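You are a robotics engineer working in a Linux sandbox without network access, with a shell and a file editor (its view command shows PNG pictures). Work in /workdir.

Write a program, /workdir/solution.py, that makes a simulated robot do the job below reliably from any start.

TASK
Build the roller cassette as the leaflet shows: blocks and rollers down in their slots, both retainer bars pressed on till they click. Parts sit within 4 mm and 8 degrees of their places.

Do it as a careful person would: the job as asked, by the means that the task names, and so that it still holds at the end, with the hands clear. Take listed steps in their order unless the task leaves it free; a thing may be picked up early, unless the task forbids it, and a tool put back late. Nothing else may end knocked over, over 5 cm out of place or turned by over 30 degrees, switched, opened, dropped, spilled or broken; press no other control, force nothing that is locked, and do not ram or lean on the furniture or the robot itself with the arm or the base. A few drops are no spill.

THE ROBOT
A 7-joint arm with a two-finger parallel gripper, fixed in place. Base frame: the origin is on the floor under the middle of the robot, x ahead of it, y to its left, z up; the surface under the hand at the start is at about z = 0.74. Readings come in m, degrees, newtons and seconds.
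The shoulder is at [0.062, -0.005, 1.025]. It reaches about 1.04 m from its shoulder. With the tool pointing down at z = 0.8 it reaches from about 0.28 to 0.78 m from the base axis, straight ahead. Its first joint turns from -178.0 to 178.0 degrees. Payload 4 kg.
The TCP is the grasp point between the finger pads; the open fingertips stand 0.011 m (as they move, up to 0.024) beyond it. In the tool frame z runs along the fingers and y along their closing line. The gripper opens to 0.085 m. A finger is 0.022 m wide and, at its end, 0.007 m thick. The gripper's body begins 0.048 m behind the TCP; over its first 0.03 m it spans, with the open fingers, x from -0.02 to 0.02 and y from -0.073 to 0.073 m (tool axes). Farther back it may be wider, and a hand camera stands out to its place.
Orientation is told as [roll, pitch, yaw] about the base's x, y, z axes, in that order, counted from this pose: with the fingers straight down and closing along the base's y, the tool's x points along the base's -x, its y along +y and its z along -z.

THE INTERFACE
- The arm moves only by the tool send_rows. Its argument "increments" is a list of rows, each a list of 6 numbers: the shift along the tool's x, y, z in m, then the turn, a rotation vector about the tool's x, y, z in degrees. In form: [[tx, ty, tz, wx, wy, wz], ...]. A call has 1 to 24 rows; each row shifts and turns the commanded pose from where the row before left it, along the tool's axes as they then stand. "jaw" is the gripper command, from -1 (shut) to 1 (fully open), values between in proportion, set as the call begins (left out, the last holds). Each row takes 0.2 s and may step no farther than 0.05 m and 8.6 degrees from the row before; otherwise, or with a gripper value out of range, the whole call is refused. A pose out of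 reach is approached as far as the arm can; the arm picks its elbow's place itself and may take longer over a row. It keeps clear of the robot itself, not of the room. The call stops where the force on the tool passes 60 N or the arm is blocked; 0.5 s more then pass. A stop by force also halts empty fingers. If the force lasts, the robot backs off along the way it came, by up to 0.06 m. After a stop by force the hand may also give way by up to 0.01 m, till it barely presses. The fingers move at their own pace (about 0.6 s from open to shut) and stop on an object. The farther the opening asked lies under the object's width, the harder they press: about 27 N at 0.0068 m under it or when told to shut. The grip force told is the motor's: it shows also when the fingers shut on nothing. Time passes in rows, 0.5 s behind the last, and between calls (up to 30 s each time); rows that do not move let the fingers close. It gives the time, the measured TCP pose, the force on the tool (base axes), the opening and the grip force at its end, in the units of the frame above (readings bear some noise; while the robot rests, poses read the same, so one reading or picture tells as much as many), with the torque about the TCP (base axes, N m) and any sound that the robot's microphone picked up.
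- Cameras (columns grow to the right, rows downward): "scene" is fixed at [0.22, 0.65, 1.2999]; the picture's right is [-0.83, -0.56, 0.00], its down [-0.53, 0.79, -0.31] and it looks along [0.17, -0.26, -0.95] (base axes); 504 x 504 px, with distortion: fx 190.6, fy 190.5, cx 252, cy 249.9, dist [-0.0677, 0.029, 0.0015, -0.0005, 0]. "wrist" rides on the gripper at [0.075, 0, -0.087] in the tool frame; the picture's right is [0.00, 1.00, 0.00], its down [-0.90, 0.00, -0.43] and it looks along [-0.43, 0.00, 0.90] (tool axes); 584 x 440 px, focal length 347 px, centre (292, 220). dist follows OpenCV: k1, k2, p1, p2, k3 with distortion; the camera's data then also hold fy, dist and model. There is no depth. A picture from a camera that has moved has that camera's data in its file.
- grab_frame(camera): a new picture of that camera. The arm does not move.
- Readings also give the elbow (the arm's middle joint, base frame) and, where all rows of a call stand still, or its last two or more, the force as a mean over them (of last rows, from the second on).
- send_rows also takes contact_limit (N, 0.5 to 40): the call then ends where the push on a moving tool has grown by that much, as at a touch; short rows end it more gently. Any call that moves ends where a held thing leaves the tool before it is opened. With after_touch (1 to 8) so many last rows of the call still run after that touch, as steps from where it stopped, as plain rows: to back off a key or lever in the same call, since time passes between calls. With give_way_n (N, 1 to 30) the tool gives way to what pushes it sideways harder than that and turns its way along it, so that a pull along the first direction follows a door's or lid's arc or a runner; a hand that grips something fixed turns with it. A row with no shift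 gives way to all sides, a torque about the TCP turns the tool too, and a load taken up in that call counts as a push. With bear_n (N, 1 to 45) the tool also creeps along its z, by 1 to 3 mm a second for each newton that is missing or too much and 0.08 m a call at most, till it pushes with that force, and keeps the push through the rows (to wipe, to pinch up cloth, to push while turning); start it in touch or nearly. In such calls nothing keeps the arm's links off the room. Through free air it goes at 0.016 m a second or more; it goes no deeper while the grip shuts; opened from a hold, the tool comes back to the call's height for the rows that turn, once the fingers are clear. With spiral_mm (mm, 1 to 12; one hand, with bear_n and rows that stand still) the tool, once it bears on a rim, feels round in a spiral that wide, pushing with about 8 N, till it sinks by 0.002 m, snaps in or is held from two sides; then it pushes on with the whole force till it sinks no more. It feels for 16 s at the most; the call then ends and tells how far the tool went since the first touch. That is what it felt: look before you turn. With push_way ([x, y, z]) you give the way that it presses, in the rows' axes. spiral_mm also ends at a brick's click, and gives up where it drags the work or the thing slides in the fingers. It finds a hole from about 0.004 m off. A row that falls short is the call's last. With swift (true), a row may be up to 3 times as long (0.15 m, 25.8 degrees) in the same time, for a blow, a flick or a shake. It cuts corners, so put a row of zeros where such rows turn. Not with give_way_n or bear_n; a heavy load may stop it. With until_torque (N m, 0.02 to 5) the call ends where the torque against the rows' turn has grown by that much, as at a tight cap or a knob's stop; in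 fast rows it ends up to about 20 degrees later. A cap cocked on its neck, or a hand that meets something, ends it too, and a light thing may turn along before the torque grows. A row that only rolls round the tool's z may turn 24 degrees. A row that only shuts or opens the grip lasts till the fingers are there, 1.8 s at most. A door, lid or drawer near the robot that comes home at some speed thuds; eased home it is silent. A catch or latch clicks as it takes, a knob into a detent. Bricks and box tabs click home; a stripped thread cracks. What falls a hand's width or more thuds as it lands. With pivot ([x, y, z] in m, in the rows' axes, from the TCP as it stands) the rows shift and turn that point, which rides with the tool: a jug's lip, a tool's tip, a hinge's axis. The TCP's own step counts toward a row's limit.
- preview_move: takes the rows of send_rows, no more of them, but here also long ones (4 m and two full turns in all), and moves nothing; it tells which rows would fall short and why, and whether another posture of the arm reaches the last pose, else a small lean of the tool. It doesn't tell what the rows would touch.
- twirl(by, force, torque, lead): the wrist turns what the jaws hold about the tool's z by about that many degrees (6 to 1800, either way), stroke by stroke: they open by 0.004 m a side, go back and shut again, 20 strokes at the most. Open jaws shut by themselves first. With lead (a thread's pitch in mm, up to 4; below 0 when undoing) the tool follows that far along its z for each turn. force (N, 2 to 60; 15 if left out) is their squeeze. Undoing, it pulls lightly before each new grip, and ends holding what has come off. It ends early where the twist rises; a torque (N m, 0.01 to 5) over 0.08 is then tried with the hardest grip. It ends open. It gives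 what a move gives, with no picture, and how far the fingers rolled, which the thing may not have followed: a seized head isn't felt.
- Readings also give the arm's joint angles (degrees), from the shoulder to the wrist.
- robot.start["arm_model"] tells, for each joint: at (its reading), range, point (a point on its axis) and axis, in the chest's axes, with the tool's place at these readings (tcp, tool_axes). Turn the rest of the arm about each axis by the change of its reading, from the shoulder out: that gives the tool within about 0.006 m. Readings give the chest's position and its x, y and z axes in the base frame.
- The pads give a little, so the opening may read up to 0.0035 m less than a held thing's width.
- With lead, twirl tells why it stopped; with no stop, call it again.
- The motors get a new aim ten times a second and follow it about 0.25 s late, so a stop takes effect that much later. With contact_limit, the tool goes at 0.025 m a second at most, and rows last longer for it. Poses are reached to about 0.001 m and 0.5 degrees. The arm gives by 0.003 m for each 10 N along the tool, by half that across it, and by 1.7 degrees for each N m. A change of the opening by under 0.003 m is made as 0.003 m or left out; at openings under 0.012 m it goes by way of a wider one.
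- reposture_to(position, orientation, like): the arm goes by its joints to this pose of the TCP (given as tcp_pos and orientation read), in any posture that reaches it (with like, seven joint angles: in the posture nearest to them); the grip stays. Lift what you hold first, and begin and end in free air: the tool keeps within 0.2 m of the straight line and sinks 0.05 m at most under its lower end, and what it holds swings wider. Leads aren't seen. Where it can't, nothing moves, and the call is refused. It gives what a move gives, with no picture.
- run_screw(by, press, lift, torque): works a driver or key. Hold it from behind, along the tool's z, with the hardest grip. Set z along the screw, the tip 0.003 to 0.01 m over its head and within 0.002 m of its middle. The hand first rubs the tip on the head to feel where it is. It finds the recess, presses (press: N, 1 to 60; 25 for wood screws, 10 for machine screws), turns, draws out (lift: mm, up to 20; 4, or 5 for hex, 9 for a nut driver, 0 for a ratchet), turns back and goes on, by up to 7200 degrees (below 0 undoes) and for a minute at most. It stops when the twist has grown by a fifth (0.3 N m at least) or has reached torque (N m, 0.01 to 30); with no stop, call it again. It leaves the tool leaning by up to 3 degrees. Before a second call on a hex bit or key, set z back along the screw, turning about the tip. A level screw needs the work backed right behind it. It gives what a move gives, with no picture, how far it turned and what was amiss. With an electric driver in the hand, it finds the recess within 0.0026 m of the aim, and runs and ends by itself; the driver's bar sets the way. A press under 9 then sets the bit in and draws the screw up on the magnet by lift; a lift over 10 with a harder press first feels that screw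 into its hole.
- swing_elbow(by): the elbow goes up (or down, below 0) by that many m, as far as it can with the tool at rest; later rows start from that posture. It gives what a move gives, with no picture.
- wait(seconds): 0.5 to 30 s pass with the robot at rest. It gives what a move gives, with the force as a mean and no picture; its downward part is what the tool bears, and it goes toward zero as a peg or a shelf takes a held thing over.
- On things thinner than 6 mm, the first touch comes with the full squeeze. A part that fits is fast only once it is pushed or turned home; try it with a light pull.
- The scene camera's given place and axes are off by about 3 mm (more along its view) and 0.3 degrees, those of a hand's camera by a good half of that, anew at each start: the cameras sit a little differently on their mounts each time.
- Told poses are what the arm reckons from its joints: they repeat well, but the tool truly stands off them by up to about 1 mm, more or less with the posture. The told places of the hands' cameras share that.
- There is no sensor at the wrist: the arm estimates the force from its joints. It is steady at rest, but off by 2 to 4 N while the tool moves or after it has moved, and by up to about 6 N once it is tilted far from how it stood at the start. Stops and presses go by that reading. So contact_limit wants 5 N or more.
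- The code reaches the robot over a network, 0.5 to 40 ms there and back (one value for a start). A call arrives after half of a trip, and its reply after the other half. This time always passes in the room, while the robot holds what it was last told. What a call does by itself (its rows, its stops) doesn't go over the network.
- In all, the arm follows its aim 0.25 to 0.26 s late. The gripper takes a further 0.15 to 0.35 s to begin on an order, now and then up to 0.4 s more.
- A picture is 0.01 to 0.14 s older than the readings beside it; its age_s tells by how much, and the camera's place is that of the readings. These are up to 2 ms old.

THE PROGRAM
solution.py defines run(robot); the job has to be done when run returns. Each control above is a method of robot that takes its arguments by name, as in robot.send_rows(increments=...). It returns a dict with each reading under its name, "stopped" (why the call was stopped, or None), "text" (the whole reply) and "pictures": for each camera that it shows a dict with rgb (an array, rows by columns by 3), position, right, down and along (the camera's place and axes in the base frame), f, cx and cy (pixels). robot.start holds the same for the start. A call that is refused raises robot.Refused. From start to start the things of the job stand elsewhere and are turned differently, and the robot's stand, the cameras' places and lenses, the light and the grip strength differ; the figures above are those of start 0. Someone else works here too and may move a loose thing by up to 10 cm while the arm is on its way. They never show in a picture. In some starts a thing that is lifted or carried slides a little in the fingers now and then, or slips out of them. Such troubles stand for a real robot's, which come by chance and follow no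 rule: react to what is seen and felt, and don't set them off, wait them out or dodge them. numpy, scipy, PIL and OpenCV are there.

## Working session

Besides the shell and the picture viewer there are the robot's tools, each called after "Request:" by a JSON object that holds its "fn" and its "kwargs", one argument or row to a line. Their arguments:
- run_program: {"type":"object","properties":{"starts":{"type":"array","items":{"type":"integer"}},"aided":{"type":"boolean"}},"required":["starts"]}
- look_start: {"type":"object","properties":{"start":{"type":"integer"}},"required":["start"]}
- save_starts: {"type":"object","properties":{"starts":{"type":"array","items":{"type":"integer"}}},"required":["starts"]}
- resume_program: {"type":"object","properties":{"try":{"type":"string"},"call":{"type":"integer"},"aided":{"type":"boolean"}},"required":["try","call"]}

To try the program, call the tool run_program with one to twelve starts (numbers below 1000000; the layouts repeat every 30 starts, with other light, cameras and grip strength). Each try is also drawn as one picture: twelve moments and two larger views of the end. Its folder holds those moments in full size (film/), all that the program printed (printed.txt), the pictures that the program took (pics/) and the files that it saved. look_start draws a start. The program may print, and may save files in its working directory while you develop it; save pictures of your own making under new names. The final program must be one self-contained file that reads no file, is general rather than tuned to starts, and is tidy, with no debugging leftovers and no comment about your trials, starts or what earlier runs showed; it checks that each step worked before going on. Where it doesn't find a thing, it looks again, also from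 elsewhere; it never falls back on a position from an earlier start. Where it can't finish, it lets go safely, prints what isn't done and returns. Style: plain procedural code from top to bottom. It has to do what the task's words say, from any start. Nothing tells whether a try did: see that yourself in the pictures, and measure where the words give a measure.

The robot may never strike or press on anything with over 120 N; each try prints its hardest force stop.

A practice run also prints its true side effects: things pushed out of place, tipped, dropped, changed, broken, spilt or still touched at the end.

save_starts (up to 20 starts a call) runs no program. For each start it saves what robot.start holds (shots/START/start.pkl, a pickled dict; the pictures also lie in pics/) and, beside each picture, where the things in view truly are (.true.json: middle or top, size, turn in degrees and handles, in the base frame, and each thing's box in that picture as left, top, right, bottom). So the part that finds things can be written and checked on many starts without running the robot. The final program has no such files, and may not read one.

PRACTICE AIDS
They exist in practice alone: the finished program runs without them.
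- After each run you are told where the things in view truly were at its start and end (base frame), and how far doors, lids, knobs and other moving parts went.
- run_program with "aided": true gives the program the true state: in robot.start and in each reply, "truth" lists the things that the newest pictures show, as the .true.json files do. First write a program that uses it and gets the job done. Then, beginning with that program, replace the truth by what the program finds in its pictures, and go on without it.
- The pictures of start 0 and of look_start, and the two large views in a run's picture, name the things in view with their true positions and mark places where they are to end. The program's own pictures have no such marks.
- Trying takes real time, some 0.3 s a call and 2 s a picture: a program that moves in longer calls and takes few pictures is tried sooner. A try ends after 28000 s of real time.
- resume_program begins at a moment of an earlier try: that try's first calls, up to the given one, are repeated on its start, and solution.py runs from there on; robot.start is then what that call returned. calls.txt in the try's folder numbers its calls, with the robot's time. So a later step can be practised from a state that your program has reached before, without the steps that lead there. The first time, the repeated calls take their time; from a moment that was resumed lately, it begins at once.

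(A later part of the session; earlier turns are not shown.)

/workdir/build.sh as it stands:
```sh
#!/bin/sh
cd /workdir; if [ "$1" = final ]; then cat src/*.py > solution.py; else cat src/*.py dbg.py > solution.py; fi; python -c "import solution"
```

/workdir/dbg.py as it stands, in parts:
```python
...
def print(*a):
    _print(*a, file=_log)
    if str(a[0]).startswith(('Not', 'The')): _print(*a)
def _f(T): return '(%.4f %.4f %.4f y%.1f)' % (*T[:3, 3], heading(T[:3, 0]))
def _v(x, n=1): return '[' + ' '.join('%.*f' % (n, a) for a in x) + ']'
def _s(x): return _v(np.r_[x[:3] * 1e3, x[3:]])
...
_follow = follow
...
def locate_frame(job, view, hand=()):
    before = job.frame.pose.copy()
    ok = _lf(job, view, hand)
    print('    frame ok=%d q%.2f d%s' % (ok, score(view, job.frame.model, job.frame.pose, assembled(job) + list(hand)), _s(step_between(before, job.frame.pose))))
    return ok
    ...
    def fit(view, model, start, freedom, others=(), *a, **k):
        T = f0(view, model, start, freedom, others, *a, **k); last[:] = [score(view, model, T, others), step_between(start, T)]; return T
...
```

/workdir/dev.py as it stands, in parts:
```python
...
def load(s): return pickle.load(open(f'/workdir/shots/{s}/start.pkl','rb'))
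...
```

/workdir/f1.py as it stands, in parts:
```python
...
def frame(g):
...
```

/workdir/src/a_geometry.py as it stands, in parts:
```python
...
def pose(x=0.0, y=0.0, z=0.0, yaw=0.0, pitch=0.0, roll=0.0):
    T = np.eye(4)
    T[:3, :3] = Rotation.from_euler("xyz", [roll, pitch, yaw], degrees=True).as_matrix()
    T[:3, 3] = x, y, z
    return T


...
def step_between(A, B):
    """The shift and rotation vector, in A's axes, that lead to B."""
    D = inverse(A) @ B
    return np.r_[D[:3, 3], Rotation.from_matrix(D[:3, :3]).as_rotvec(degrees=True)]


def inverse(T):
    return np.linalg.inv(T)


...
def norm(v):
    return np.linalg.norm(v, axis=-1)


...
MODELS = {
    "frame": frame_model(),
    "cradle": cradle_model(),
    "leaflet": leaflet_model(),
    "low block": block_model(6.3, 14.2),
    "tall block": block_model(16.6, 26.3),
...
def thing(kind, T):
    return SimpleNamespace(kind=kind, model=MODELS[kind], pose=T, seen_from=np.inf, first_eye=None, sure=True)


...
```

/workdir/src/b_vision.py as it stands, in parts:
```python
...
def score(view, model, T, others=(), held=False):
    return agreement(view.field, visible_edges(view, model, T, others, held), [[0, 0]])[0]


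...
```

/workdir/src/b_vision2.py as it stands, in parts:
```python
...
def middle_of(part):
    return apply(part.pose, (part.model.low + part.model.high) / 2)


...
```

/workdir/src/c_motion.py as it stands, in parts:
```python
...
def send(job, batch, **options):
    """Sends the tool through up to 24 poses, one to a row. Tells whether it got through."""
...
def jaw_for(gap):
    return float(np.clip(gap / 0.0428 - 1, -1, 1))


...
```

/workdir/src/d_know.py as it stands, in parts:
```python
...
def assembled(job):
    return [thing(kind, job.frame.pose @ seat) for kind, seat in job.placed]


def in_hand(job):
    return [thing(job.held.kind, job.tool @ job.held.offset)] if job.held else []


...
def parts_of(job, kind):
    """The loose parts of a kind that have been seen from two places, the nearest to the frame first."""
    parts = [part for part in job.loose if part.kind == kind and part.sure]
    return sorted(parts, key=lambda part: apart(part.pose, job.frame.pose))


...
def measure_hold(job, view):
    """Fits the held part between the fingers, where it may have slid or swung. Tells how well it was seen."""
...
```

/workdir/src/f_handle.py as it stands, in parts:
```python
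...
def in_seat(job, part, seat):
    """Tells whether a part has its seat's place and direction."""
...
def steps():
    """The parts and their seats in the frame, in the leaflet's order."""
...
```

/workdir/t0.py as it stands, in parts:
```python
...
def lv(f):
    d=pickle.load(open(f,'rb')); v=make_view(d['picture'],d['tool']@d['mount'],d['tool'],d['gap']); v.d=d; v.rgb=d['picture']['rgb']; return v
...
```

```bash
cd /workdir && cat src/d_know.py src/e_plan.py
```

```text
# ---------------------------------------------------------------- keeping track of things

def assembled(job):
    return [thing(kind, job.frame.pose @ seat) for kind, seat in job.placed]


def in_hand(job):
    return [thing(job.held.kind, job.tool @ job.held.offset)] if job.held else []


def all_things(job, but=None):
    things = [job.frame, job.cradle, job.leaflet] + assembled(job) + job.loose
    return [item for item in things if item is not None and item is not but]


def parts_of(job, kind):
    """The loose parts of a kind that have been seen from two places, the nearest to the frame first."""
    parts = [part for part in job.loose if part.kind == kind and part.sure]
    return sorted(parts, key=lambda part: apart(part.pose, job.frame.pose))


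def forget(job, part):
    job.loose = [other for other in job.loose if other is not part]
    job.last_seen[part.kind] = middle_of(part)[:2]


def off_ground(job, points):
    """How far points lie outside the area where things stood at first. Beyond it may be an edge or a wall."""
    return (np.asarray(points)[..., :2] @ job.ground.equations[:, :2].T + job.ground.equations[:, 2]).max(-1)


def ground_spots(job, step, margin):
    ranges = [np.arange(low - 0.2, high + 0.2, step) for low, high in zip(job.ground.min_bound, job.ground.max_bound)]
    spots = np.array(list(product(*ranges)))
    return spots[off_ground(job, spots) < margin]


def shown_share(view, item, others=()):
    """How much of a thing's edges the view shows, of those that face the camera."""
    middle = middle_of(item) - view.camera[:3, 3]
    aimed = SimpleNamespace(**vars(view))
    aimed.free, aimed.f = np.ones_like(view.free), view.f / 3
    aimed.camera = turned(view.camera, rotation_onto(view.camera[:3, 2], middle), view.camera[:3, 3])
    whole = len(visible_edges(aimed, item.model, item.pose).points)
    return len(visible_edges(view, item.model, item.pose, others).points) / max(whole, 1)


def find_large(job, views, kind, middle, within, yaws, others=()):
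    options = []
    for T in seek_large(views, SIGNATURES[kind], job.table, middle, within, yaws):
        view = max(views, key=lambda view: visible_edges(view, MODELS[kind], T).weights.sum())
        item = thing(kind, fit([view], MODELS[kind], T, ON_TABLE, others, spans=(6, 5, 4, 3, 2, 1.5, 1.5)))
        options.append((evidence(view, item, others), item))
    merit, item = max(options, key=lambda option: option[0])
    return item if merit > 10 else None


def review_large(job, views):
    """Follows the frame or the cradle, with what lies in it, if the views show that it has been moved."""
    for item in (job.frame, job.cradle):
        others = all_things(job, item) + in_hand(job)
        view = max(views, key=lambda view: shown_share(view, item, others))
        if shown_share(view, item, others) > 0.3 and score(view, item.model, item.pose, others) < 0.25:
            yaws = heading(item.pose[:3, 0]) + np.arange(-60, 60, 2)
            found = find_large(job, views, item.kind, item.pose[:2, 3], 0.15, yaws, in_hand(job))
            if found:
                for part in job.loose:
                    if (abs(apply(inverse(item.pose), middle_of(part))[:2]) < item.model.high[:2]).all():
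                        part.pose = found.pose @ inverse(item.pose) @ part.pose
                item.pose = found.pose


def shine(views, roller):
    """How bright a roller's body gets in some views, against the pictures as a whole."""
    points = apply(roller.pose, MM * np.array(list(product(range(-45, 46, 5), range(-7, 8, 2), [0]))))
    shades = []
    for view in views:
        pixels = project(view, points)
        greens = sample(view.image, pixels[None])[0, unmasked(view.free, pixels), 1]
        shades += list(greens / np.median(view.image[..., 1]))
    return np.percentile(shades or [0], 80)


def cradle_rollers(job, views):
    """The rollers in the cradle: the thick roll in the end seat, and of the rest the darker two are rubber."""
    rollers = [thing("metal roller", job.cradle.pose @ pose(0, y * MM, 0.030)) for y in CRADLE_SEATS]
    by_shade = sorted(rollers[:4], key=lambda roller: shine(views, roller))
    kinds = ["rubber roller"] * 2 + ["metal roller"] * 2 + ["adhesive roll"]
    return [thing(kind, roller.pose) for kind, roller in zip(kinds, by_shade + rollers[4:])]


def review_parts(job, view):
    """Corrects the loose parts that a view shows, and forgets those that it should show and doesn't."""
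    eye = view.camera[:3, 3]
    for part in list(job.loose):
        others = all_things(job, part) + in_hand(job)
        distance = norm(middle_of(part) - eye)
        if distance > 0.62 or shown_share(view, part, others) < 0.6:
            continue
        seen = match_lying(view, part, (0, -10, 10) if family(part.kind) == "block" else (0, -2, 2, -4, 4), others)
        if seen.quality > (0.3 if family(part.kind) == "roller" else 0.38):
            part.sure = part.sure or norm(eye - part.first_eye) > 0.1
            if distance < max(part.seen_from, 0.25):
                part.pose, part.seen_from = seen.pose, distance
        elif distance < min(max(1.2 * part.seen_from, 0.3), 0.5):
            forget(job, part)


def stands_free(job, part):
    """Tells whether a part's middle lies clear of all the known things."""
    return clearance(middle_of(part)[None], all_things(job)) > (0.002 if part.sure else 0.008)


def note_parts(job, view):
    """Brings the list of loose parts up to date with a view."""
    review_parts(job, view)
    for part in standing_parts(view, job.table, all_things(job) + in_hand(job)):
        part.sure, part.first_eye = False, view.camera[:3, 3]
        part.seen_from = norm(middle_of(part) - part.first_eye)
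        if stands_free(job, part):
            job.loose.append(part)


def survey(job):
    """Finds the frame, the cradle, the leaflet and the loose parts."""
    picture = job.robot.start["pictures"]["scene"]
    scene = make_view(picture, camera_pose(picture))
    middle = onto_level(scene, scene.centre, job.table)
    cradle = seek_large([scene], SIGNATURES["cradle"], job.table, middle, 0.5, np.arange(0, 360, 2))[0]
    first, views = bearing(job, cradle), []
    middle = station(job, first - 20, 0.5, 0, 0)[:2, 3]
    for offsets, facing in (((18, -7, -32, -57), -90), ((-57, -35, -13, 9, 31), 90)):
        for offset in offsets:
            travel(job, station(job, first + offset, 0.56, 0.33, facing), jaw=1)
            views.append(look(job))
        job.frame = find_large(job, views, "frame", middle, 0.45, np.arange(0, 180, 2))
        job.cradle = find_large(job, views, "cradle", middle, 0.5, np.arange(0, 360, 2))
        if job.frame and job.cradle:
            break
    else:
        raise Unfinished("the frame or the cradle was not found")
    direction = bearing(job, job.frame.pose)
    for offset in (0, -25, 25):
        job.leaflet = find_large(job, views, "leaflet", station(job, direction, 0.8, 0, 0)[:2, 3], 0.3,
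                                 direction - 90 + np.arange(-50, 50, 1.5))
        if job.leaflet:
            break
        travel(job, station(job, direction + offset, 0.55, 0.3, 180))
        views.append(look(job))
    job.loose = cradle_rollers(job, views)
    for view in views:
        note_parts(job, view)
    for view in views:
        review_parts(job, view)
    sure = [item for item in [job.frame, job.cradle] + job.loose if item.sure]
    job.ground = ConvexHull(np.concatenate([corners_of(item)[:, :2] for item in sure]))


def look_round(job, spot, height):
    """Two views of a spot from opposite sides. The hand stays over the known ground and off the leaflet."""
    centre = job.frame.pose[:2, 3]
    way = np.linspace(spot, centre, 40)
    above = pose(*way[np.argmax(off_ground(job, way) < -0.03)])
    distance = min(radius(job, above), 0.6)
    aside = spot - station(job, bearing(job, above), distance, 0, 0)[:2, 3]
    turn = 90 if norm(aside) < 0.05 else np.clip((heading(aside) - bearing(job, above) + 90) % 180, 25, 155)
    views = []
    for facing in sorted((turn - 180, turn), key=lambda facing: abs(wrap(facing + 180) - twist(job, job.tool))):
        T = within_reach(job, station(job, bearing(job, above), distance, height + 0.4 * min(norm(aside), 0.25), facing))
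        while clearance(apply(T, hand_points(0.085)), all_things(job)) < 0.015:
            T = drawn_in(job, pose(z=0.01) @ T, 0.01)
        travel(job, T, **({} if job.held else {"jaw": 1}))
        views.append(look(job))
    review_large(job, views)
    return views


def note_fallen(job, views, kind, wanted):
    """Adds parts of a kind that two views show, however and on whatever they lie."""
    for part in fallen_parts(views, kind, job.table, all_things(job)):
        if family(kind) == "roller":
            part.pose = unrolled(part.pose)
            if (shine(views, part) < 0.55) != (kind == "rubber roller"):
                continue
        if stands_free(job, part) and len(parts_of(job, kind)) < wanted:
            part.seen_from = norm(middle_of(part) - views[0].camera[:3, 3])
            job.loose.append(part)


def search(job, kind, wanted):
    """Looks for missing parts of a kind: first where one was last seen, then all over the table."""
    likely = [job.last_seen.pop(kind)] if kind in job.last_seen else []
    likely += [middle_of(part)[:2] for part in job.loose if part.kind == kind and not part.sure]
    near = likely[0] if likely else job.tool[:2, 3]
    others = sorted(ground_spots(job, 0.19, 0.16), key=lambda spot: norm(spot - near))
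    for spot, height in [(spot, 0.17) for spot in likely] + [(spot, 0.22) for spot in others]:
        views = look_round(job, spot, height)
        for view in views:
            review_parts(job, view)
        if len(parts_of(job, kind)) < wanted:
            note_fallen(job, views, kind, wanted)
        for view in views:
            note_parts(job, view)
        if len(parts_of(job, kind)) >= wanted:
            return
    raise Unfinished(f"a {kind} was not found")


def locate_frame(job, view, others):
    """Fits the frame anew. Tells whether it still stands about where it did."""
    others, model = assembled(job) + others, job.frame.model
    tries = [fit([view], model, job.frame.pose, (5, 5, 1, 0.1, 0.1, 3), others, spans=spans)
             for spans in ((8, 6, 4, 3, 2, 1.5, 1.5), (3, 2, 1.5, 1.5))]
    T = max(tries, key=lambda T: score(view, model, T, others))
    if score(view, model, T, others) < 0.25:
        return False
    job.frame.pose = pose(*T[:3, 3], heading(T[:3, 0]))
    return True


def measure_hold(job, view):
    """Fits the held part between the fingers, where it may have slid or swung. Tells how well it was seen."""
    held, part = job.held, in_hand(job)[0]
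    solids = [faces_of(corners) for corners in finger_slabs(held.width)]
    fingers = SimpleNamespace(pose=job.tool, model=SimpleNamespace(solids=solids))
    along_tool = abs(held.offset[:3, :3].T)
    freedom = np.r_[along_tool @ [0.4, 0.4, 0.6], along_tool @ [0.4, 1, 0.6]]

    def slid(sinks, swings):
        return [pose(z=-sink * MM) @ turned(part.pose, swing * job.tool[:3, 1], middle_of(part))
                for sink, swing in product(sinks, swings)]

    # The camera judges distance poorly, so a change of place is believed only where it explains the picture better.
    swings = np.array([0, -1, 1, -2, 2]) * (6 if family(part.kind) == "block" else 3)
    guesses = [([part.pose], 0, 0), (slid(range(-4, 23), swings), 0, 0.04), (slid(range(-4, 23, 2), swings), 5, 0.1)]
    if family(part.kind) == "block":
        guesses.append((slid((0, 4, 8), range(30, 331, 10)), 5, 0.1))
    options = [(match(view, part.kind, starts, within, freedom, [fingers], True), doubt)
               for starts, within, doubt in guesses]
    seen, _ = max(options, key=lambda option: option[0].quality - option[1])
    held.offset = inverse(job.tool) @ seen.pose
    return seen.quality


# ---------------------------------------------------------------- planning grips

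# The hand's body, its camera and the wrist, in the tool's axes.
HAND = [slab((-40, 40), (-45, 45), (-200, -66)), slab((40, 110), (-30, 30), (-130, -75)),
        slab((-50, 50), (-50, 50), (-370, -200))]
FINGER_PLAY = 0.006
HOVER = 0.065


def surface_points(corners, spacing=0.005):
    counts = [int(norm(corners[k] - corners[0]) / spacing) + 2 for k in (1, 3, 4)]
    grid = np.array(list(product(*(np.linspace(0, 1, count) for count in counts))))
    u, v, w = grid[((grid == 0) | (grid == 1)).any(1)].T
    weights = np.array([(1 - u) * (1 - v), u * (1 - v), u * v, (1 - u) * v])
    return np.r_[weights * (1 - w), weights * w].T @ corners


@cache
def hand_points(gap):
    return np.concatenate([surface_points(corners) for corners in finger_slabs(gap)]
                          + [surface_points(corners, 0.008) for corners in HAND])


def clearance(points, things):
    """The least distance between some points and some things, up to 15 mm."""
    least = 0.015
    for item in things:
        local = apply(inverse(item.pose), points)
        near = local[((local > item.model.low - least) & (local < item.model.high + least)).all(1)]
        if len(near):
            least = min(least, outside_by(item.model.solids, near).min())
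    return least


def is_upright(part):
    return family(part.kind) == "roller" or part.pose[2, 2] > 0.75


def grips(part, pitches, rolls):
    """The ways to close the fingers across a part, with the tool leaning by these angles."""
    size, middle = part.model.high - part.model.low, (part.model.high + part.model.low) / 2
    axes = [axis for axis in range(3) if size[axis] < 0.05 and axis != abs(part.pose[2, :3]).argmax()]
    return [SimpleNamespace(axis=axis, side=side, pitch=pitch, roll=roll, width=size[axis], point=middle,
                            cost=abs(pitch) + abs(roll) * (0.5 if family(part.kind) == "roller" else 3))
            for axis, side, pitch, roll in product(axes, SIDES, pitches, rolls)]


def pick_pose(job, part, grip):
    """Where the tool takes a part: the pads' ends round its middle, as low as what it lies on allows."""
    roller = family(part.kind) == "roller"
    closing, up = grip.side * part.pose[:3, grip.axis], top_axis(part.pose)
    T = pose(*apply(part.pose, grip.point))
    T[:3, :3] = np.c_[np.cross(closing, up), closing, up]
    T = T @ pose(roll=grip.roll) @ pose(pitch=grip.pitch) @ DOWN
    T = T @ pose(z=(0.010 if roller else 0.007) - fingertip(grip.width))
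    fingers = np.concatenate(finger_slabs(grip.width) + finger_slabs(grip.width + 2 * FINGER_PLAY))
    floor = job.table if roller else max(job.table, corners_of(part)[:, 2].min())
    return pose(z=max(0, floor + 0.0023 - apply(T, fingers)[:, 2].min())) @ T


def hold(part, grip, pick):
    """The part as the tool holds it, once it lies flat against the pads and midway between them."""
    flat = turned(part.pose, rotation_onto(grip.side * part.pose[:3, grip.axis], pick[:3, 1]), middle_of(part))
    offset = inverse(pick) @ flat
    offset[1, 3] -= middle_of(thing(part.kind, offset))[1]
    return SimpleNamespace(kind=part.kind, width=grip.width, offset=offset)


def awkwardness(job, T):
    """What a tool pose costs for nearing a joint's stop or leaving the known ground; infinite where it won't do."""
    swivel, bend, turn = wrist_angles(job, T)
    tip, camera, wrist = off_ground(job, apply(T, [[0, 0, 0], [0.11, 0, -0.1], [0, 0, -WRIST]]))
    overhang = max(0, max(camera, wrist + 0.05) - max(tip, 0))
    if swivel > 100 or not 10 < bend < 108 or abs(turn) > 160 or overhang > 0.125:
        return np.inf
    if stretch(job, pose(z=0.012) @ T) > ARM_REACH + MM:
        return np.inf
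    return 0.1 * max(0, abs(turn) - 100) + 40 * overhang


def room_to_pick(job, part, grip):
    pick, points = pick_pose(job, part, grip), hand_points(grip.width + 2 * FINGER_PLAY)
    if apply(pick, np.concatenate(HAND))[:, 2].min() < job.table + 0.008:
        return 0
    hover = pick @ pose(z=-HOVER)
    return min(clearance(apply(T, points), all_things(job, part))
               for T in (pick, pick @ pose(z=-HOVER / 2), hover, pose(z=0.04) @ hover))


def best_plan(options, room):
    """The cheapest option, counting a lack of room as a cost too."""
    best, least = None, np.inf
    for option in sorted(options, key=lambda option: option.cost):
        if option.cost >= least:
            break
        space = room(option)
        cost = option.cost + 3 * max(0, 7 - space / MM)
        if space > 1.5 * MM and cost < least:
            best, least = option, cost
    return best


def plan_for_seat(job, part, seat):
    """A grip that takes an upright part where it lies and fits it into its seat, if there is one."""
    roller, options = family(part.kind) == "roller", []
    for grip in grips(part, range(-24, 25, 3) if roller else (-6, -3, 0, 3, 6), range(-24, 25, 4) if roller else (0,)):
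        pick = pick_pose(job, part, grip)
        if grip.axis != int(roller) or awkwardness(job, pick) == np.inf:
            continue
        for half_turn in (0, 180):
            goal = seat @ pose(yaw=half_turn)
            T = job.frame.pose @ goal @ inverse(hold(part, grip, pick).offset)
            reachable = leaned(job, pose(z=0.024) @ T)
            cost = grip.cost + awkwardness(job, pick) + awkwardness(job, pose(z=-0.012) @ reachable)
            cost += 3 * angle_between(T[:3, 2], reachable[:3, 2]) + 0.01 * abs(twist(job, T) - twist(job, pick))
            options.append(SimpleNamespace(part=part, grip=grip, seat=goal, tool=T, cost=cost))

    def room(option):
        points = apply(option.tool, hand_points(option.grip.width + 0.005))
        at_seat = clearance(points, all_things(job, part))
        return min(at_seat + 2 * MM, room_to_pick(job, part, option.grip)) if at_seat > 0 else 0

    return best_plan(options, room)


def laid_down(job, part):
    """The part as it comes to rest on the table."""
    T = unrolled(part.pose) if family(part.kind) == "roller" else part.pose
    T = turned(T, rotation_onto(top_axis(T), [0, 0, 1]), middle_of(part))
    return thing(part.kind, pose(z=job.table - corners_of(thing(part.kind, T))[:, 2].min()) @ T)


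def tipping_plans(job, part):
    """The grips with which a fallen part is tipped about the fingers' closing line toward upright."""
    tips = [(grip, 90 if grip.pitch < 0 else -90) for grip in grips(part, (-35, 55), [0])]
    if family(part.kind) == "bar":
        # A bar on its side is taken by the ends of its rib, and tipped till it drops onto its base.
        tips = [(SimpleNamespace(axis=1, side=side, pitch=0, roll=0, width=0.0492, point=[0, 0, 0.0235]), 58)
                for side in SIDES]
    plans = []
    for grip, tip in tips:
        flat = laid_down(job, part).pose
        rest = turned(flat, tip * grip.side * flat[:3, grip.axis], flat[:3, 3])
        cost = awkwardness(job, pick_pose(job, part, grip))
        if rest[2, 2] > flat[2, 2] + 0.5 and cost < np.inf:
            plans.append(SimpleNamespace(part=part, grip=grip, seat=None, rest=rest, cost=cost))
    return plans


def free_spots(job, part, count=8):
    """Open places on the known ground within easy reach, each with a cost for how near other things stand."""
    spots = ground_spots(job, 0.01, -0.02)
    spots = spots[abs(norm(spots - job.shoulder[:2]) - 0.51) < 0.15]
    space = np.full(len(spots), 0.09)
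    for item in all_things(job, part):
        corners = corners_of(item)
        outline = ConvexHull(corners[:, :2]).equations
        tallness = min(corners[:, 2].max() - job.table, 0.09)
        space = np.minimum(space, (spots @ outline[:, :2].T + outline[:, 2]).max(1) - 0.6 * tallness)
    costs = 20 * norm(spots - part.pose[:2, 3]) - 1000 * space
    chosen = []
    for index in np.argsort(costs):
        if len(chosen) < count and all(norm(spots[index] - spot) > 0.05 for spot, _ in chosen):
            chosen.append((spots[index], costs[index]))
    return chosen


def put_pose(job, part, held, rest):
    """Where the tool sets a held part down, resting as told, so that it can be taken on from there."""
    box = apply(held.offset, surface_points(slab(*zip(part.model.low / MM, part.model.high / MM))))
    points, options = np.r_[hand_points(held.width + 2 * FINGER_PLAY), box], []
    for (spot, cost), yaw in product(free_spots(job, part), range(0, 360, 15)):
        T = pose(yaw=yaw) @ rest
        T = pose(*spot - middle_of(thing(part.kind, T))[:2]) @ T @ inverse(held.offset)
        T = pose(z=job.table - apply(T, points)[:, 2].min()) @ T
        cost += awkwardness(job, T) + 0.02 * abs(twist(job, T) - twist(job, job.tool))
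        options.append(SimpleNamespace(tool=T, cost=cost))

    def room(option):
        laid = laid_down(job, thing(part.kind, option.tool @ held.offset))
        space = min(clearance(apply(T, points), all_things(job, part)) for T in (option.tool, pose(z=0.04) @ option.tool))
        if space < 0.008 or apply(option.tool, box)[:, 2].min() > job.table + 0.004:
            return 0
        elsewhere = SimpleNamespace(**{**vars(job), "loose": [other for other in job.loose if other is not part]})
        onward = is_upright(laid) or any(room_to_pick(elsewhere, laid, plan.grip) > 0.004
                                         for plan in tipping_plans(job, laid))
        return space - 0.005 if onward else 0

    best = best_plan(options, room)
    return None if best is None else best.tool


def plan_for_table(job, part):
    """A grip that brings a part to an open place within easy reach, tipping it toward upright if it has fallen."""
    options = [] if is_upright(part) else tipping_plans(job, part)
    for grip in grips(part, range(-30, 31, 5), range(-20, 21, 4)):
        cost = 200 + grip.cost + awkwardness(job, pick_pose(job, part, grip))
        options.append(SimpleNamespace(part=part, grip=grip, seat=None, rest=laid_down(job, part).pose, cost=cost))

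    def room(option):
        space = room_to_pick(job, part, option.grip)
        held = hold(part, option.grip, pick_pose(job, part, option.grip))
        return space if space > 1.5 * MM and put_pose(job, part, held, option.rest) is not None else 0

    return best_plan(options, room)


def choose_plan(job, kind, seat):
    """Prefers a part that can go straight into the seat, unless another has fallen into the frame."""
    parts = parts_of(job, kind)
    in_frame = [part for part in parts if (abs(apply(inverse(job.frame.pose), middle_of(part))) < [0.11, 0.06, 1]).all()]
    for group in (in_frame, parts):
        for part in filter(is_upright, group):
            if plan := plan_for_seat(job, part, seat):
                return plan
        for part in group:
            if plan := plan_for_table(job, part):
                return plan
    raise Unfinished(f"no {kind} can be gripped")
```

```bash
cd /workdir && cat src/f_handle.py dbg.py t0.py
```

```text
# ---------------------------------------------------------------- handling the parts

# The height in the frame from which each kind of part is lowered, and that above which it has play.
ENTRY = {"low block": (91, 91), "tall block": (91, 91), "metal roller": (101, 36), "rubber roller": (101, 62),
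         "adhesive roll": (101, 101), "retainer bar": (101, 101)}


def release(job):
    """Opens a little and draws the fingers straight up."""
    move(job, pose(z=job.tool[2, 3] - job.aim[2, 3]) @ job.aim)
    open_up(job)


def open_up(job):
    held, job.held = job.held, None
    job.last_seen[held.kind] = middle_of(thing(held.kind, job.tool @ held.offset))[:2]
    set_jaw(job, held.width + 0.006)
    move(job, leaned(job, pose(z=0.03) @ job.aim), 0.01)


def take(job, part, grip):
    """Looks at a part from close above, grips it and lifts it. Tells whether it is in the hand."""
    hover, opening = pick_pose(job, part, grip) @ pose(z=-HOVER), grip.width + 2 * FINGER_PLAY
    if not travel(job, hover, jaw=jaw_for(opening)):
        forget(job, part)
        return False
    note_parts(job, look(job))
    if not any(other is part for other in job.loose) or room_to_pick(job, part, grip) < MM:
        return False
    forget(job, part)
    pick = pick_pose(job, part, grip)
    if settle(job, pick @ pose(z=-0.035)):
        lower(job, pick, 8)
    if norm(step_between(job.tool, pick)[:3]) < 3 * MM:
        set_jaw(job, 0)
    if not grip_fits(job, grip.width):
        set_jaw(job, opening)
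        move(job, hover)
        return False
    job.held = hold(part, grip, job.tool)
    move(job, pose(z=0.012) @ job.aim, 0.006)
    move(job, job.aim @ pose(z=-0.04), 0.015)
    return True


def put_down(job, rest=None):
    """Sets the held part down on an open place of the table, resting as told or else as it is held."""
    part = in_hand(job)[0]
    rest = laid_down(job, part).pose if rest is None else rest
    for attempt in range(5):
        T = put_pose(job, in_hand(job)[0], job.held, rest)
        if T is None:
            break
        if attempt and apart(T, job.aim) < 0.03 and norm(step_between(job.aim, T)[3:]) < 20:
            move(job, pose(z=0.03) @ T)
            lower(job, pose(z=-0.004) @ T, 6)
            job.loose.append(laid_down(job, in_hand(job)[0]))
            release(job)
            return
        travel(job, pose(z=0.05) @ T)
        view = look(job)
        measure_hold(job, view)
        note_parts(job, view)
    raise Unfinished("there is no room on the table")


def over_seat(job, seat, height):
    """The tool pose that holds the part straight above its seat, at a height in the frame."""
    return leaned(job, job.frame.pose @ pose(z=height - seat[2, 3]) @ seat @ inverse(job.held.offset))


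def above_seat_by(job, seat):
    return (inverse(job.frame.pose) @ job.tool @ job.held.offset)[2, 3] - seat[2, 3]


def sight(job):
    """Measures the part in the hand and the frame in one picture. Tells whether both were seen."""
    view = look(job)
    quality = measure_hold(job, view)
    if locate_frame(job, view, in_hand(job)):
        return quality > 0.3
    look_round(job, job.frame.pose[:2, 3], 0.25)
    return False


def held_upright(job):
    return job.held.offset[2, 2] < -0.75


def line_up(job, seat, height):
    """Brings the held part above its seat, guided by two pictures. Tells whether it stands ready."""
    return (travel(job, over_seat(job, seat, height + 0.035)) and sight(job) and held_upright(job)
            and settle(job, over_seat(job, seat, height)) and sight(job) and held_upright(job)
            and settle(job, over_seat(job, seat, height)))


def bottom_out(job, seat):
    """Lowers the held part till it bears. Tells whether that was at the height of its seat."""
    enough = (5 if job.held.kind == "retainer bar" else 3.3) * MM
    for force in (9, 12, 15, 15, 15):
        goal = pose(z=-max(above_seat_by(job, seat), 0) - 0.003) @ job.tool
        touched = not lower(job, goal, force) or job.tool[2, 3] > goal[2, 3] + 0.0015
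        if touched and above_seat_by(job, seat) < enough:
            return True
    return False


def insert(job, seat):
    """Lowers the held part into its seat and lets go. Tells whether it went all the way down."""
    entry, tight = (height * MM for height in ENTRY[job.held.kind])
    for _ in range(3):
        if held_upright(job) and line_up(job, seat, entry):
            if tight < entry and lower(job, over_seat(job, seat, tight), 8):
                settle(job, over_seat(job, seat, tight))
            if bottom_out(job, seat):
                release(job)
                return True
            lower(job, pose(z=entry - seat[2, 3] - above_seat_by(job, seat)) @ job.tool, 25)
    put_down(job)
    return False


def in_seat(job, part, seat):
    """Tells whether a part has its seat's place and direction."""
    wanted = thing(part.kind, job.frame.pose @ seat)
    axis = np.argmax(part.model.high - part.model.low) if family(part.kind) != "block" else 0
    offset = middle_of(part) - middle_of(wanted)
    return (norm(offset[:2]) < 3 * MM and abs(offset[2]) < (6 if family(part.kind) == "bar" else 3.5) * MM
            and abs(part.pose[:3, axis] @ wanted.pose[:3, axis]) > 0.99 and is_upright(part))


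def sits(job, kind, seat):
    """Looks from above whether a part is in its seat."""
    move(job, leaned(job, pose(z=job.table + 0.145 - job.aim[2, 3]) @ job.aim), 0.02)
    view = look(job)
    locate_frame(job, view, [thing(kind, job.frame.pose @ seat)])
    others = [job.frame] + assembled(job)
    part = thing(kind, fit([view], MODELS[kind], job.frame.pose @ seat, (1, 1, 2, 0.3, 0.3, 0.5), others))
    return score(view, part.model, part.pose, others) > 0.2 and in_seat(job, part, seat)


def place(job, kind, seat, wanted):
    """Brings one of the parts of a kind into a seat; wanted is how many of them should still be loose."""
    for _ in range(16):
        if len(parts_of(job, kind)) < wanted:
            search(job, kind, wanted)
        for part in parts_of(job, kind):
            if in_seat(job, part, seat):
                forget(job, part)
                return
        plan = choose_plan(job, kind, seat)
        try:
            if not take(job, plan.part, plan.grip):
                continue
            if plan.seat is None:
                put_down(job, plan.rest)
            elif insert(job, plan.seat) and sits(job, kind, seat):
                return
        except Dropped:
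            open_up(job)
            if norm(job.last_seen[kind] - (job.frame.pose @ seat)[:2, 3]) < 0.01 and sits(job, kind, seat):
                return
    raise Unfinished(f"a {kind} could not be brought into its seat")


def press(job, seat):
    """Presses a bar home with the shut fingertips on its rib, till it clicks."""
    for along in (0, -0.012, 0.012):
        if job.clicked:
            return
        rib = job.frame.pose @ seat @ pose(0, along, MODELS["retainer bar"].high[2])
        top = min((rib @ pose(z=fingertip(0), yaw=half_turn) @ DOWN for half_turn in (0, 180)),
                  key=lambda T: abs(twist(job, T) - twist(job, job.tool)))
        above = leaned(job, pose(z=0.012) @ top)
        if travel(job, above, jaw=-1) and settle(job, above):
            lower(job, leaned(job, top), 6)
            while not job.clicked and job.reading["contact_force"][2] < 40 and job.aim[2, 3] > top[2, 3] - 0.02:
                move(job, pose(z=-0.002) @ job.aim)
            move(job, leaned(job, pose(z=0.03) @ top))
    if not job.clicked:
        raise Unfinished("a retainer bar did not click")


def let_go(job):
    """Leaves whatever is held on the table, or else on what lies below the hand."""
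    with suppress(Unfinished, Dropped, job.robot.Refused):
        if job.held:
            put_down(job)
    with suppress(Unfinished, Dropped, job.robot.Refused):
        if job.held:
            lower(job, pose(z=job.table - job.aim[2, 3]) @ job.aim, 6)
    if job.held:
        open_up(job)


def steps():
    """The parts and their seats in the frame, in the leaflet's order."""
    slots = list(product((-0.085, 0.085), (-0.021, 0.021)))
    return ([("low block", pose(x, y, 0.0142)) for x, y in slots]
            + [("metal roller", pose(0, y, 0.024)) for y in (-0.021, 0.021)]
            + [("tall block", pose(x, y, 0.0292)) for x, y in slots]
            + [("rubber roller", pose(0, y, 0.0486)) for y in (-0.021, 0.021)]
            + [("adhesive roll", pose(0, 0, 0.075))]
            + [("retainer bar", pose(x, 0, 0.086)) for x in (-0.085, 0.085)])


def run(robot):
    job, to_do = begin(robot), steps()
    try:
        survey(job)
        while to_do:
            kind, seat = to_do[0]
            job.clicked = False
            place(job, kind, seat, sum(other == kind for other, _ in to_do))
            if kind == "retainer bar":
                press(job, seat)
            job.last_seen.pop(kind, None)
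            job.placed.append(to_do.pop(0))
        print("The cassette is built.")
    except (Unfinished, robot.Refused) as reason:
        let_go(job)
        print(f"Not finished: {reason}. Still to be fitted: {', '.join(kind for kind, _ in to_do)}.")
    with suppress(Unfinished):
        move(job, within_reach(job, pose(z=job.table + 0.25 - job.aim[2, 3]) @ job.aim))


import pickle as _pickle, time as _time, sys as _sys
_n = [0]; _truth = [None]
_log = open('log.txt', 'w', buffering=1)
_print = print
def print(*a):
    _print(*a, file=_log)
    if str(a[0]).startswith(('Not', 'The')): _print(*a)
def _f(T): return '(%.4f %.4f %.4f y%.1f)' % (*T[:3, 3], heading(T[:3, 0]))
def _v(x, n=1): return '[' + ' '.join('%.*f' % (n, a) for a in x) + ']'
def _s(x): return _v(np.r_[x[:3] * 1e3, x[3:]])
def look(job):
    reply = job.robot.grab_frame(camera="wrist")
    picture = reply["pictures"]["wrist"]
    _n[0] += 1; _truth[0] = reply.get('truth')
    if isinstance(_truth[0], dict): _truth[0] = _truth[0].get('things')
    tag = _sys._getframe(1).f_code.co_name
    with open('v%03d.pkl' % _n[0], 'wb') as f:
        _pickle.dump(dict(picture=picture, tool=job.tool, mount=job.mount, gap=job.reading["finger_gap"], tag=tag, table=job.table,
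            truth=reply.get('truth'), held=vars(job.held) if job.held else None, placed=job.placed, shoulder=job.shoulder,
            frame=job.frame.pose if job.frame else None,
            things=[(t.kind, t.pose) for t in all_things(job)]), f)
    print('  look v%03d %s t=%.0f' % (_n[0], tag, job.reading['time_s']))
    return make_view(picture, job.tool @ job.mount, job.tool, job.reading["finger_gap"])
_follow = follow
_calls = [0]
def follow(job, poses, **o):
    ok = _follow(job, poses, **o)
    r = job.reading; who = _sys._getframe(1).f_code.co_name
    snd = {k: v for k, v in r.items() if 'sound' in k or 'hear' in k}
    if not ok or (who in ('lower', 'set_jaw') and _sys._getframe(2).f_code.co_name != 'travel') or any(snd.values()) or norm(r['contact_force']) > 8 or (job.held and abs(r['finger_gap'] - job.held.width) > .003):
        print('    %s ok=%d t=%.1f miss%s F%s gap%.1f %s %s' % (who, ok, r['time_s'], _s(step_between(poses[-1], job.tool)), _v(r['contact_force']), r['finger_gap'] * 1e3, (r['stopped'] or '').replace('the force on the tool changed by as much as was asked; the commanded pose now lies on the row\'s line, as far along as the tool got', 'touch'), snd or ''))
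        if 'click' in r['text'] or 'thud' in r['text'] or (not ok and not r['stopped']): print('    TEXT', r['text'].replace('\n', ' | '))
    return ok
_survey = survey
def survey(job):
    _survey(job)
    for t in all_things(job): print('  ', t.kind, _f(t.pose), '%.2f' % t.seen_from)
_take = take
def take(job, part, grip):
    print(' take', part.kind, _f(part.pose), 'up%.1f r%.3f' % (part.pose[2, 2], radius(job, part.pose)), 'ax%d p%d r%d' % (grip.axis, grip.pitch, grip.roll), 'tw%.0f' % twist(job, pick_pose(job, part, grip)))
    ok = _take(job, part, grip)
    if not ok: print(' TAKE FAILED')
    return ok
_mh = measure_hold
def measure_hold(job, view):
    before = job.held.offset.copy()
    q = _mh(job, view)
    D = job.held.offset @ inverse(before); c = middle_of(thing(job.held.kind, before))
    extra = ''
    if _truth[0]:
        m = middle_of(in_hand(job)[0]); t = min(_truth[0], key=lambda t: norm(np.array(t['centre']) - m))
        extra = 'ERR' + _v(job.tool[:3, :3].T @ (m - t['centre']) * 1e3)
    print('    hold %s q%.2f d%s rot%s %s' % (job.held.kind[:3], q, _v((apply(D, c) - c) * 1e3), _v(Rotation.from_matrix(D[:3, :3]).as_rotvec(degrees=True)), extra))
    return q
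_lf = locate_frame
def locate_frame(job, view, hand=()):
    before = job.frame.pose.copy()
    ok = _lf(job, view, hand)
    print('    frame ok=%d q%.2f d%s' % (ok, score(view, job.frame.model, job.frame.pose, assembled(job) + list(hand)), _s(step_between(before, job.frame.pose))))
    return ok
_release = release
def release(job):
    print('    release at', _s(step_between(job.frame.pose, job.tool @ job.held.offset)))
    _release(job)
_np = note_parts
def note_parts(job, view, *a, **k):
    before = [(p, p.pose.copy()) for p in job.loose]
    _np(job, view, *a, **k)
    for p, T in before:
        if not any(p is q for q in job.loose): print('    GONE', p.kind, _f(T))
    for q in job.loose:
        if not any(p is q for p, _ in before): print('    NEW', q.kind, _f(q.pose), 'up%.1f q%.2f' % (q.pose[2, 2], getattr(q, 'quality', 0)))
_pd = put_down
def put_down(job, *a):
    print(' put_down'); return _pd(job, *a)
_ins = insert
def insert(job, seat):
    print(' insert', job.held.kind, _f(seat), 'r%.3f' % radius(job, job.frame.pose @ seat))
    ok = _ins(job, seat)
    print(' -> inserted' if ok else ' -> INSERT FAILED')
    return ok
_sits = sits
def sits(job, kind, seat):
    global fit
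    f0, last = fit, []
    def fit(view, model, start, freedom, others=(), *a, **k):
        T = f0(view, model, start, freedom, others, *a, **k); last[:] = [score(view, model, T, others), step_between(start, T)]; return T
    try: ok = _sits(job, kind, seat)
    finally: fit = f0
    print('    sits=%d %s q%.2f d%s' % (ok, kind, last[0], _s(last[1])))
    return ok
from dev import *
import time
exec(''.join(open(f).read() for f in sorted(glob.glob('src/*.py'))))
def lv(f):
    d=pickle.load(open(f,'rb')); v=make_view(d['picture'],d['tool']@d['mount'],d['tool'],d['gap']); v.d=d; v.rgb=d['picture']['rgb']; return v
def draw(v,things,s=2,held=False,others=(),gam=.7):
    im=cv2.resize((255*(v.rgb/255)**gam).astype(np.uint8),None,fx=s,fy=s,interpolation=cv2.INTER_CUBIC)
    for t in things:
        for q in visible_edges(v,t.model,t.pose,others,held).pixels: cv2.circle(im,(int((q[0]+.5)*s),int((q[1]+.5)*s)),1,(0,255,255),-1)
    return im
def xy(T): return '(%.4f %.4f %.4f %.1f)'%(*T[:3,3],heading(T[:3,0]))
```

```bash
cd /workdir && python - <<'EOF'
s=open('dbg.py').read()
s=s.replace('''def locate_frame(job, view, hand=()):''','''def locate_frame(job, view, hand):''')
s=s.replace('''    ok = _follow(job, poses, **o)
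    r = job.reading; who = _sys._getframe(1).f_code.co_name
''','''    who = _sys._getframe(1).f_code.co_name
    if INJECT and job.held: _inject(job, who, poses, _sys._getframe(2).f_code.co_name)
    try: ok = _follow(job, poses, **o)
    except Dropped:
        print('    DROPPED in', who, _sys._getframe(2).f_code.co_name, _f(job.tool), 'gap%.1f' % (job.reading['finger_gap'] * 1e3), job.reading.get('heard'), (job.reading['stopped'] or '')[:80]); raise
    r = job.reading
''')
s=s.replace('''    def fit(view, model, start, freedom, others=(), *a, **k):
        T = f0(view, model, start, freedom, others, *a, **k); last[:] = [score(view, model, T, others), step_between(start, T)]; return T''','''    def fit(views, model, start, freedom, others=(), *a, **k):
        T = f0(views, model, start, freedom, others, *a, **k); last[:] = [score(views[0], model, T, others), step_between(start, T)]; return T''')
s+='''_search = search
def search(job, kind, wanted):
    print(' SEARCH', kind, wanted, len(parts_of(job, kind)))
    _search(job, kind, wanted)
    print(' SEARCH done')
_nf = note_fallen
def note_fallen(job, views, kind, wanted):
    before = list(job.loose); t0 = _time.process_time()
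    _nf(job, views, kind, wanted)
    print('    note_fallen %.1fs' % (_time.process_time() - t0))
    for q in job.loose:
        if not any(p is q for p in before): print('    FALLEN', q.kind, _f(q.pose), _v(middle_of(q), 4), 'up%.1f q%.2f ev%.0f' % (q.pose[2, 2], q.quality, q.evidence))
_rp = review_parts
def review_parts(job, view):
    before = list(job.loose)
    _rp(job, view)
    if _sys._getframe(1).f_code.co_name != 'note_parts':
        for p in before:
            if not any(p is q for q in job.loose): print('    GONE', p.kind, _f(p.pose))
_cal = calibrate
def calibrate(view, gap):
    out = _cal(view, gap); print('calibrate q%.2f' % out[1], _s(step_between(inverse(view.tool) @ view.camera, out[0]))); return out
_cp = choose_plan
def choose_plan(job, kind, seat):
    t0 = _time.process_time(); plan = _cp(job, kind, seat)
    print(' plan %.1fs %s' % (_time.process_time() - t0, 'seat' if plan.seat is not None else 'TABLE')); return plan
_rl = review_large
def review_large(job, views):
    before = [t.pose.copy() for t in (job.frame, job.cradle)]
    _rl(job, views)
    for t, T in zip((job.frame, job.cradle), before):
        if not np.allclose(t.pose, T): print('    LARGE MOVED', t.kind, _s(step_between(T, t.pose)))
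_rng = [None]; _dropped = {}
def _inject(job, who, poses, outer):
    if _rng[0] is None: _rng[0] = np.random.default_rng(int(job.robot.start['pictures']['wrist']['rgb'].sum()) % 100000 + SEED)
    rng, kind = _rng[0], job.held.kind
    chance = INJECT.get(kind, 0) * (1 if who == 'travel' else 0.12 if who == 'move' else 0)
    if _dropped.get(kind, 0) >= MOST or rng.random() >= chance: return
    _dropped[kind] = _dropped.get(kind, 0) + 1
    k = int(rng.integers(0, min(len(poses), 24))) + 1
    if not send(job, poses[:k]): return
    print('    INJECT drop', kind, 'in', who, outer, _f(job.tool))
    send(job, [job.aim], jaw=jaw_for(job.held.width + 0.008)); send(job, [job.aim] * 2)
    send(job, [job.aim], jaw=-1)
    print('    DROPPED (injected)')
    raise Dropped
INJECT = {}; SEED = 0; MOST = 1
'''
open('dbg.py','w').write(s)
EOF
./build.sh; rm -f log.txt; cat t5.py; cat t11.py; ls runs | tail -12; cat st.py
```

```text
from t0 import *
# offline: survey + planning on recorded views
class R: pass
for s in (0,1,5,6,8,12,18,22):
    V=[lv(f'runs/008_start{s}/v{k+1:03d}.pkl') for k in range(4)]; T=truth(s); t=time.time()
    r=R(); r.start=load(s); job=begin(r); job.mount=V[0].d['mount']
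    first=bearing(job,V[0].tool)-22; middle = station(job, first - 20, 0.5, 0, 0)[:2, 3]
    job.frame = find_large(job, V, "frame", middle, 0.45, np.arange(0, 180, 2))
    job.cradle = find_large(job, V, "cradle", middle, 0.5, np.arange(0, 360, 2))
    direction = bearing(job, job.frame.pose)
    job.leaflet = find_large(job, V, "leaflet", station(job, direction, 0.8, 0, 0)[:2, 3], 0.3, direction - 90 + np.arange(-50, 50, 1.5))
    job.loose=cradle_rollers(job,V); t1=time.time()
    for v in V: note_parts(job,v)
    job.ground = [corner[:2] for item in (job.frame, job.cradle) for corner in corners_of(item)]
    print(s,'leaf',job.leaflet and xy(job.leaflet.pose),'t %.1f %.1f'%(t1-t,time.time()-t1))
    out=[]
    for p in job.loose:
        d=[norm(p.pose[:2,3]-t_['centre'][:2]) for t_ in T]; j=int(np.argmin(d)); t1=time.time()
        seat=[x for k,x in steps() if k==p.kind][-1]
        pl=plan_for_seat(job,p,seat) or plan_for_table(job,p)
        out.append('%s%s %.0f %s'%(p.kind[:3],'' if T[j]['name'][:3]==p.kind[:3] else '!!',d[j]*1e3,'NONE' if not pl else '%sp%dr%d'%('T' if pl.seat is None else '',pl.grip.pitch,pl.grip.roll))+(' %.0fs'%(time.time()-t1) if time.time()-t1>1.5 else ''))
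    print('   ',len(out),' | '.join(out))
from t0 import *
import sys
def balanced(view, model, T, others, held=True):
    e=visible_edges(view,model,T,others,held); out=[]
    for g in (abs(e.normals[:,0])>.707, abs(e.normals[:,0])<=.707):
        s=SimpleNamespace(pixels=e.pixels[g],normals=e.normals[g],weights=e.weights[g]); out.append(agreement(view.field,s,[[0,0]])[0])
    return out
for f in sorted(glob.glob('runs/011*/v*.pkl')):
    d=pickle.load(open(f,'rb'))
    if d['tag']!='sight' or d['held']['kind']!=sys.argv[1]: continue
    v=lv(f); h=d['held']; part=thing(h['kind'],v.tool@h['offset'])
    fingers = SimpleNamespace(pose=v.tool, model=SimpleNamespace(solids=[faces_of(s) for s in finger_slabs(h['width'])]))
    at=abs(h['offset'][:3,:3].T); fr=np.r_[at@[.4,.4,.6],at@[.4,1,.6]]
    res=[]
    for sink in range(-8,21,2):
        best=None
        for sw in (-9,-6,-3,0,3,6,9):
            T=pose(z=-sink*MM)@turned(part.pose,sw*v.tool[:3,1],middle_of(part))
            o=match(v,part.kind,[T],0,fr,[fingers],True); b=balanced(v,part.model,o.pose,[fingers])
            res.append((sink,sw,o.quality,*b,np.mean(b)))
    res=np.array(res); near=(abs(res[:,0])<=2)&(abs(res[:,1])<=3); far=(abs(res[:,0])>4)|(abs(res[:,1])>6)
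    a=res[near][res[near,5].argmax()]; b=res[far][res[far,5].argmax()]
    print(f[9:-4],'near',a.round(2),'far',b.round(2),'plain %.2f %.2f'%(res[near,2].max(),res[far,2].max()))
010_start4
010_start5
010_start6
010_start7
011_start1
011_start10
011_start11
011_start2
011_start3
011_start4
011_start7
011_start9
import re,sys,glob,collections,numpy as np
R=collections.defaultdict(list); S=collections.defaultdict(list); H=collections.defaultdict(list); F=collections.defaultdict(list)
for f in sorted(sum((glob.glob(f'runs/{a}*/log.txt') for a in sys.argv[1:]),[])):
    cur=None
    for l in open(f):
        m=re.match(r' insert (\w+ \w+) \((\S+) (\S+) (\S+) y',l)
        if m: cur=(m[1],np.array([float(m[i]) for i in (2,3,4)])*1e3)
        if 'put_down' in l: cur=None
        m=re.match(r' +release at \[(.*)\]',l)
        if m and cur: R[cur[0]].append(np.array(m[1].split()[:3],float)-cur[1])
        m=re.match(r' +sits=\d (\w+ \w+) q(\S+) d\[(.*)\]',l)
        if m: S[m[1]].append([float(m[2])]+list(map(float,m[3].split())))
        m=re.match(r' +hold (\w+) q(\S+) d\[(.*?)\] rot\[(.*?)\]( ERR\[(.*)\])?',l)
        if m: H[m[1]].append([float(m[2])]+list(map(float,m[3].split()))+(list(map(float,m[6].split())) if m[6] else [0,0,0]))
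        m=re.match(r' +frame ok=\d q(\S+) d\[(.*?)\]',l)
        if m and cur: F[cur[0]].append([float(m[1])]+list(map(float,m[2].split())))
np.set_printoptions(precision=2,suppress=True,linewidth=200)
for name,D in (('release',R),('sits',S),('hold',H),('frame',F)):
    print(name)
    for k,v in D.items(): v=np.array(v); print('  %-14s n%3d'%(k,len(v)),'min',v.min(0),'med',np.median(v,0),'max',v.max(0))
```

```bash
cd /workdir && cat > t13.py <<'EOF'
from t0 import *
import sys
# in-hand measure + sits scores on recorded views with the new code
def mkjob(v):
    d=v.d; job=SimpleNamespace(tool=d['tool'],table=d['table'],shoulder=d['shoulder'],frame=None,cradle=None,leaflet=None,loose=[],placed=list(d['placed']),held=SimpleNamespace(**d['held']) if d['held'] else None,last_seen={})
    th=[thing(k,T) for k,T in d['things']]; n=0
    for t in th:
        if t.kind in('frame','cradle','leaflet'): setattr(job,t.kind,t); n+=1
    job.loose=th[n+len(job.placed):]
    return job
if __name__=='__main__':
  if sys.argv[1]=='hold':
    for f in sorted(glob.glob('runs/011*/v*.pkl')):
        d=pickle.load(open(f,'rb'))
        if d['tag']!='sight' or d['held']['kind']!=sys.argv[2]: continue
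        v=lv(f); job=mkjob(v); t0=time.time(); before=job.held.offset.copy()
        q=measure_hold(job,v); m=middle_of(in_hand(job)[0]); T=d['truth']; T=T['things'] if isinstance(T,dict) else T
        t=min(T,key=lambda t:norm(np.array(t['centre'])-m))
        print(f[9:-4],'q%.2f'%q,'err',(job.tool[:3,:3].T@(m-t['centre'])*1e3).round(1),'%.1fs'%(time.time()-t0))
  else:
    for f in sorted(glob.glob('runs/011*/v*.pkl')):
        d=pickle.load(open(f,'rb'))
        if d['tag']!='sits': continue
        v=lv(f); job=mkjob(v); n=len(job.placed); kind,seat=steps()[n]; out=[]
        for kind,seat in [steps()[n]]+[s for s in steps()[n+1:] if s[0]==kind]:
            locate_frame(job,v,[thing(kind,job.frame.pose@seat)])
            others=[job.frame]+assembled(job)
            part=thing(kind,fit([v],MODELS[kind],job.frame.pose@seat,(1,1,2,.3,.3,.5),others))
            out.append('%.2f/%d'%(score(v,part.model,part.pose,others),in_seat(job,part,seat)))
        print(f[9:-4],kind,*out)
EOF
python t13.py hold 'retainer bar' | head -40; python t13.py sits | awk '{k=$2; a[k]=a[k]" "$4; if($5!="") b[k]=b[k]" "$5} END{for(k in a){print k,"SEATED",a[k]; print k,"EMPTY",b[k]}}'
```

```text
start1/v058 q0.58 err [-0.2 -0.3  2.6] 0.6s
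start1/v059 q0.56 err [-0.7 -0.5  2.8] 0.5s
start1/v062 q0.44 err [-0.5  0.5  2.4] 0.5s
start1/v063 q0.47 err [-0.3  0.9  2.4] 0.5s
start10/v058 q0.58 err [-0.2 -0.1  1.4] 0.5s
start10/v059 q0.60 err [0.1 0.5 2.4] 0.5s
start10/v062 q0.65 err [0.1 0.6 1. ] 0.5s
start10/v063 q0.66 err [0.4 0.6 1. ] 0.5s
start11/v058 q0.51 err [ 0.4 -0.5  1.1] 0.6s
start11/v059 q0.49 err [1.1 0.5 1.1] 0.5s
start11/v064 q0.61 err [0.1 0.5 1.8] 0.5s
start11/v065 q0.62 err [ 1.2 -0.3  1.7] 0.5s
start2/v060 q0.65 err [-0.7  0.6  2.7] 0.5s
start2/v061 q0.65 err [-0.1  0.   3.1] 0.5s
start2/v064 q0.59 err [0.1 0.1 1.9] 0.5s
start2/v065 q0.65 err [-0.   0.5  2. ] 0.5s
start3/v082 q0.58 err [ 0.4 -0.8  2.5] 0.6s
start3/v083 q0.60 err [-0.4 -0.3  2.3] 0.5s
start3/v086 q0.56 err [-0.  -0.5  2.1] 0.5s
start3/v087 q0.49 err [-0.7 -0.2 13.8] 0.6s
start9/v086 q0.61 err [0.5 0.2 1. ] 0.5s
start9/v087 q0.56 err [1.3 0.2 1. ] 0.5s
start9/v091 q0.60 err [ 0.3 -0.   1.1] 0.5s
start9/v092 q0.62 err [1.  0.2 1. ] 0.5s
tall SEATED  0.38/1 0.45/1 0.31/1 0.34/1 0.42/1 0.39/1 0.50/1 0.37/1 0.45/1 0.43/1 0.48/1 0.41/1 0.50/1 0.49/1 0.50/1 0.50/1 0.45/1 0.43/1 0.40/1 0.43/1 0.43/1 0.41/1 0.39/1 0.43/1 0.36/1 0.33/1 0.34/1 0.36/1 0.39/1 0.39/1 0.33/1 0.39/1
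tall EMPTY  0.13/1 0.06/1 0.13/1 0.17/1 0.69/1 0.04/1 0.01/1 0.45/1 0.06/1 0.08/1 0.06/1 0.23/1 0.06/1 0.54/1 0.09/1 0.05/1 0.68/1 0.03/1 0.01/1 0.38/1 0.05/1 0.12/1 0.28/1 0.08/1
low SEATED  0.48/1 0.43/1 0.29/1 0.37/1 0.42/1 0.46/1 0.38/1 0.41/1 0.46/1 0.49/1 0.52/1 0.48/1 0.53/1 0.63/1 0.44/1 0.44/1 0.45/1 0.33/1 0.34/1 0.44/1 0.41/1 0.38/1 0.50/1 0.41/1 0.45/1 0.42/1 0.47/1 0.54/1 0.56/1 0.46/1 0.59/1 0.50/1
low EMPTY  -0.10/1 0.03/1 0.07/1 0.07/1 0.05/1 0.09/1 0.15/1 0.18/1 0.10/1 0.02/1 0.07/1 0.11/1 0.14/1 0.11/1 -0.00/1 -0.14/1 0.06/1 0.08/1 0.15/1 -0.05/1 -0.15/1 -0.10/1 0.20/1 -0.01/1
adhesive SEATED  0.75/1 0.81/1 0.83/1 0.80/1 0.80/1 0.76/1
adhesive EMPTY 
retainer SEATED  0.60/1 0.57/1 0.63/1 0.71/1 0.65/1 0.67/1 0.71/1 0.65/1 0.75/1 0.71/1 0.67/1 0.71/1
retainer EMPTY  0.00/1 0.00/1 0.00/1 0.00/1 0.00/1 0.00/1
rubber SEATED  0.60/1 0.62/1 0.75/1 0.77/1 0.72/1 0.75/1 0.72/1 0.72/1 0.70/1 0.71/1 0.74/1 0.73/1 0.67/1 0.73/1 0.73/1
rubber EMPTY  0.15/1 0.18/1 0.23/1 0.10/1 0.24/1 0.22/1 0.33/1 0.25/1
metal SEATED  0.61/1 0.60/1 0.59/1 0.56/1 0.57/1 0.57/1 0.69/1 0.65/1 0.64/1 0.66/1 0.61/1 0.61/1 0.74/1 0.74/1 0.61/1 0.61/1
metal EMPTY  0.07/1 0.05/1 0.08/1 0.09/1 0.04/1 0.07/1 0.09/1 0.06/1
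```

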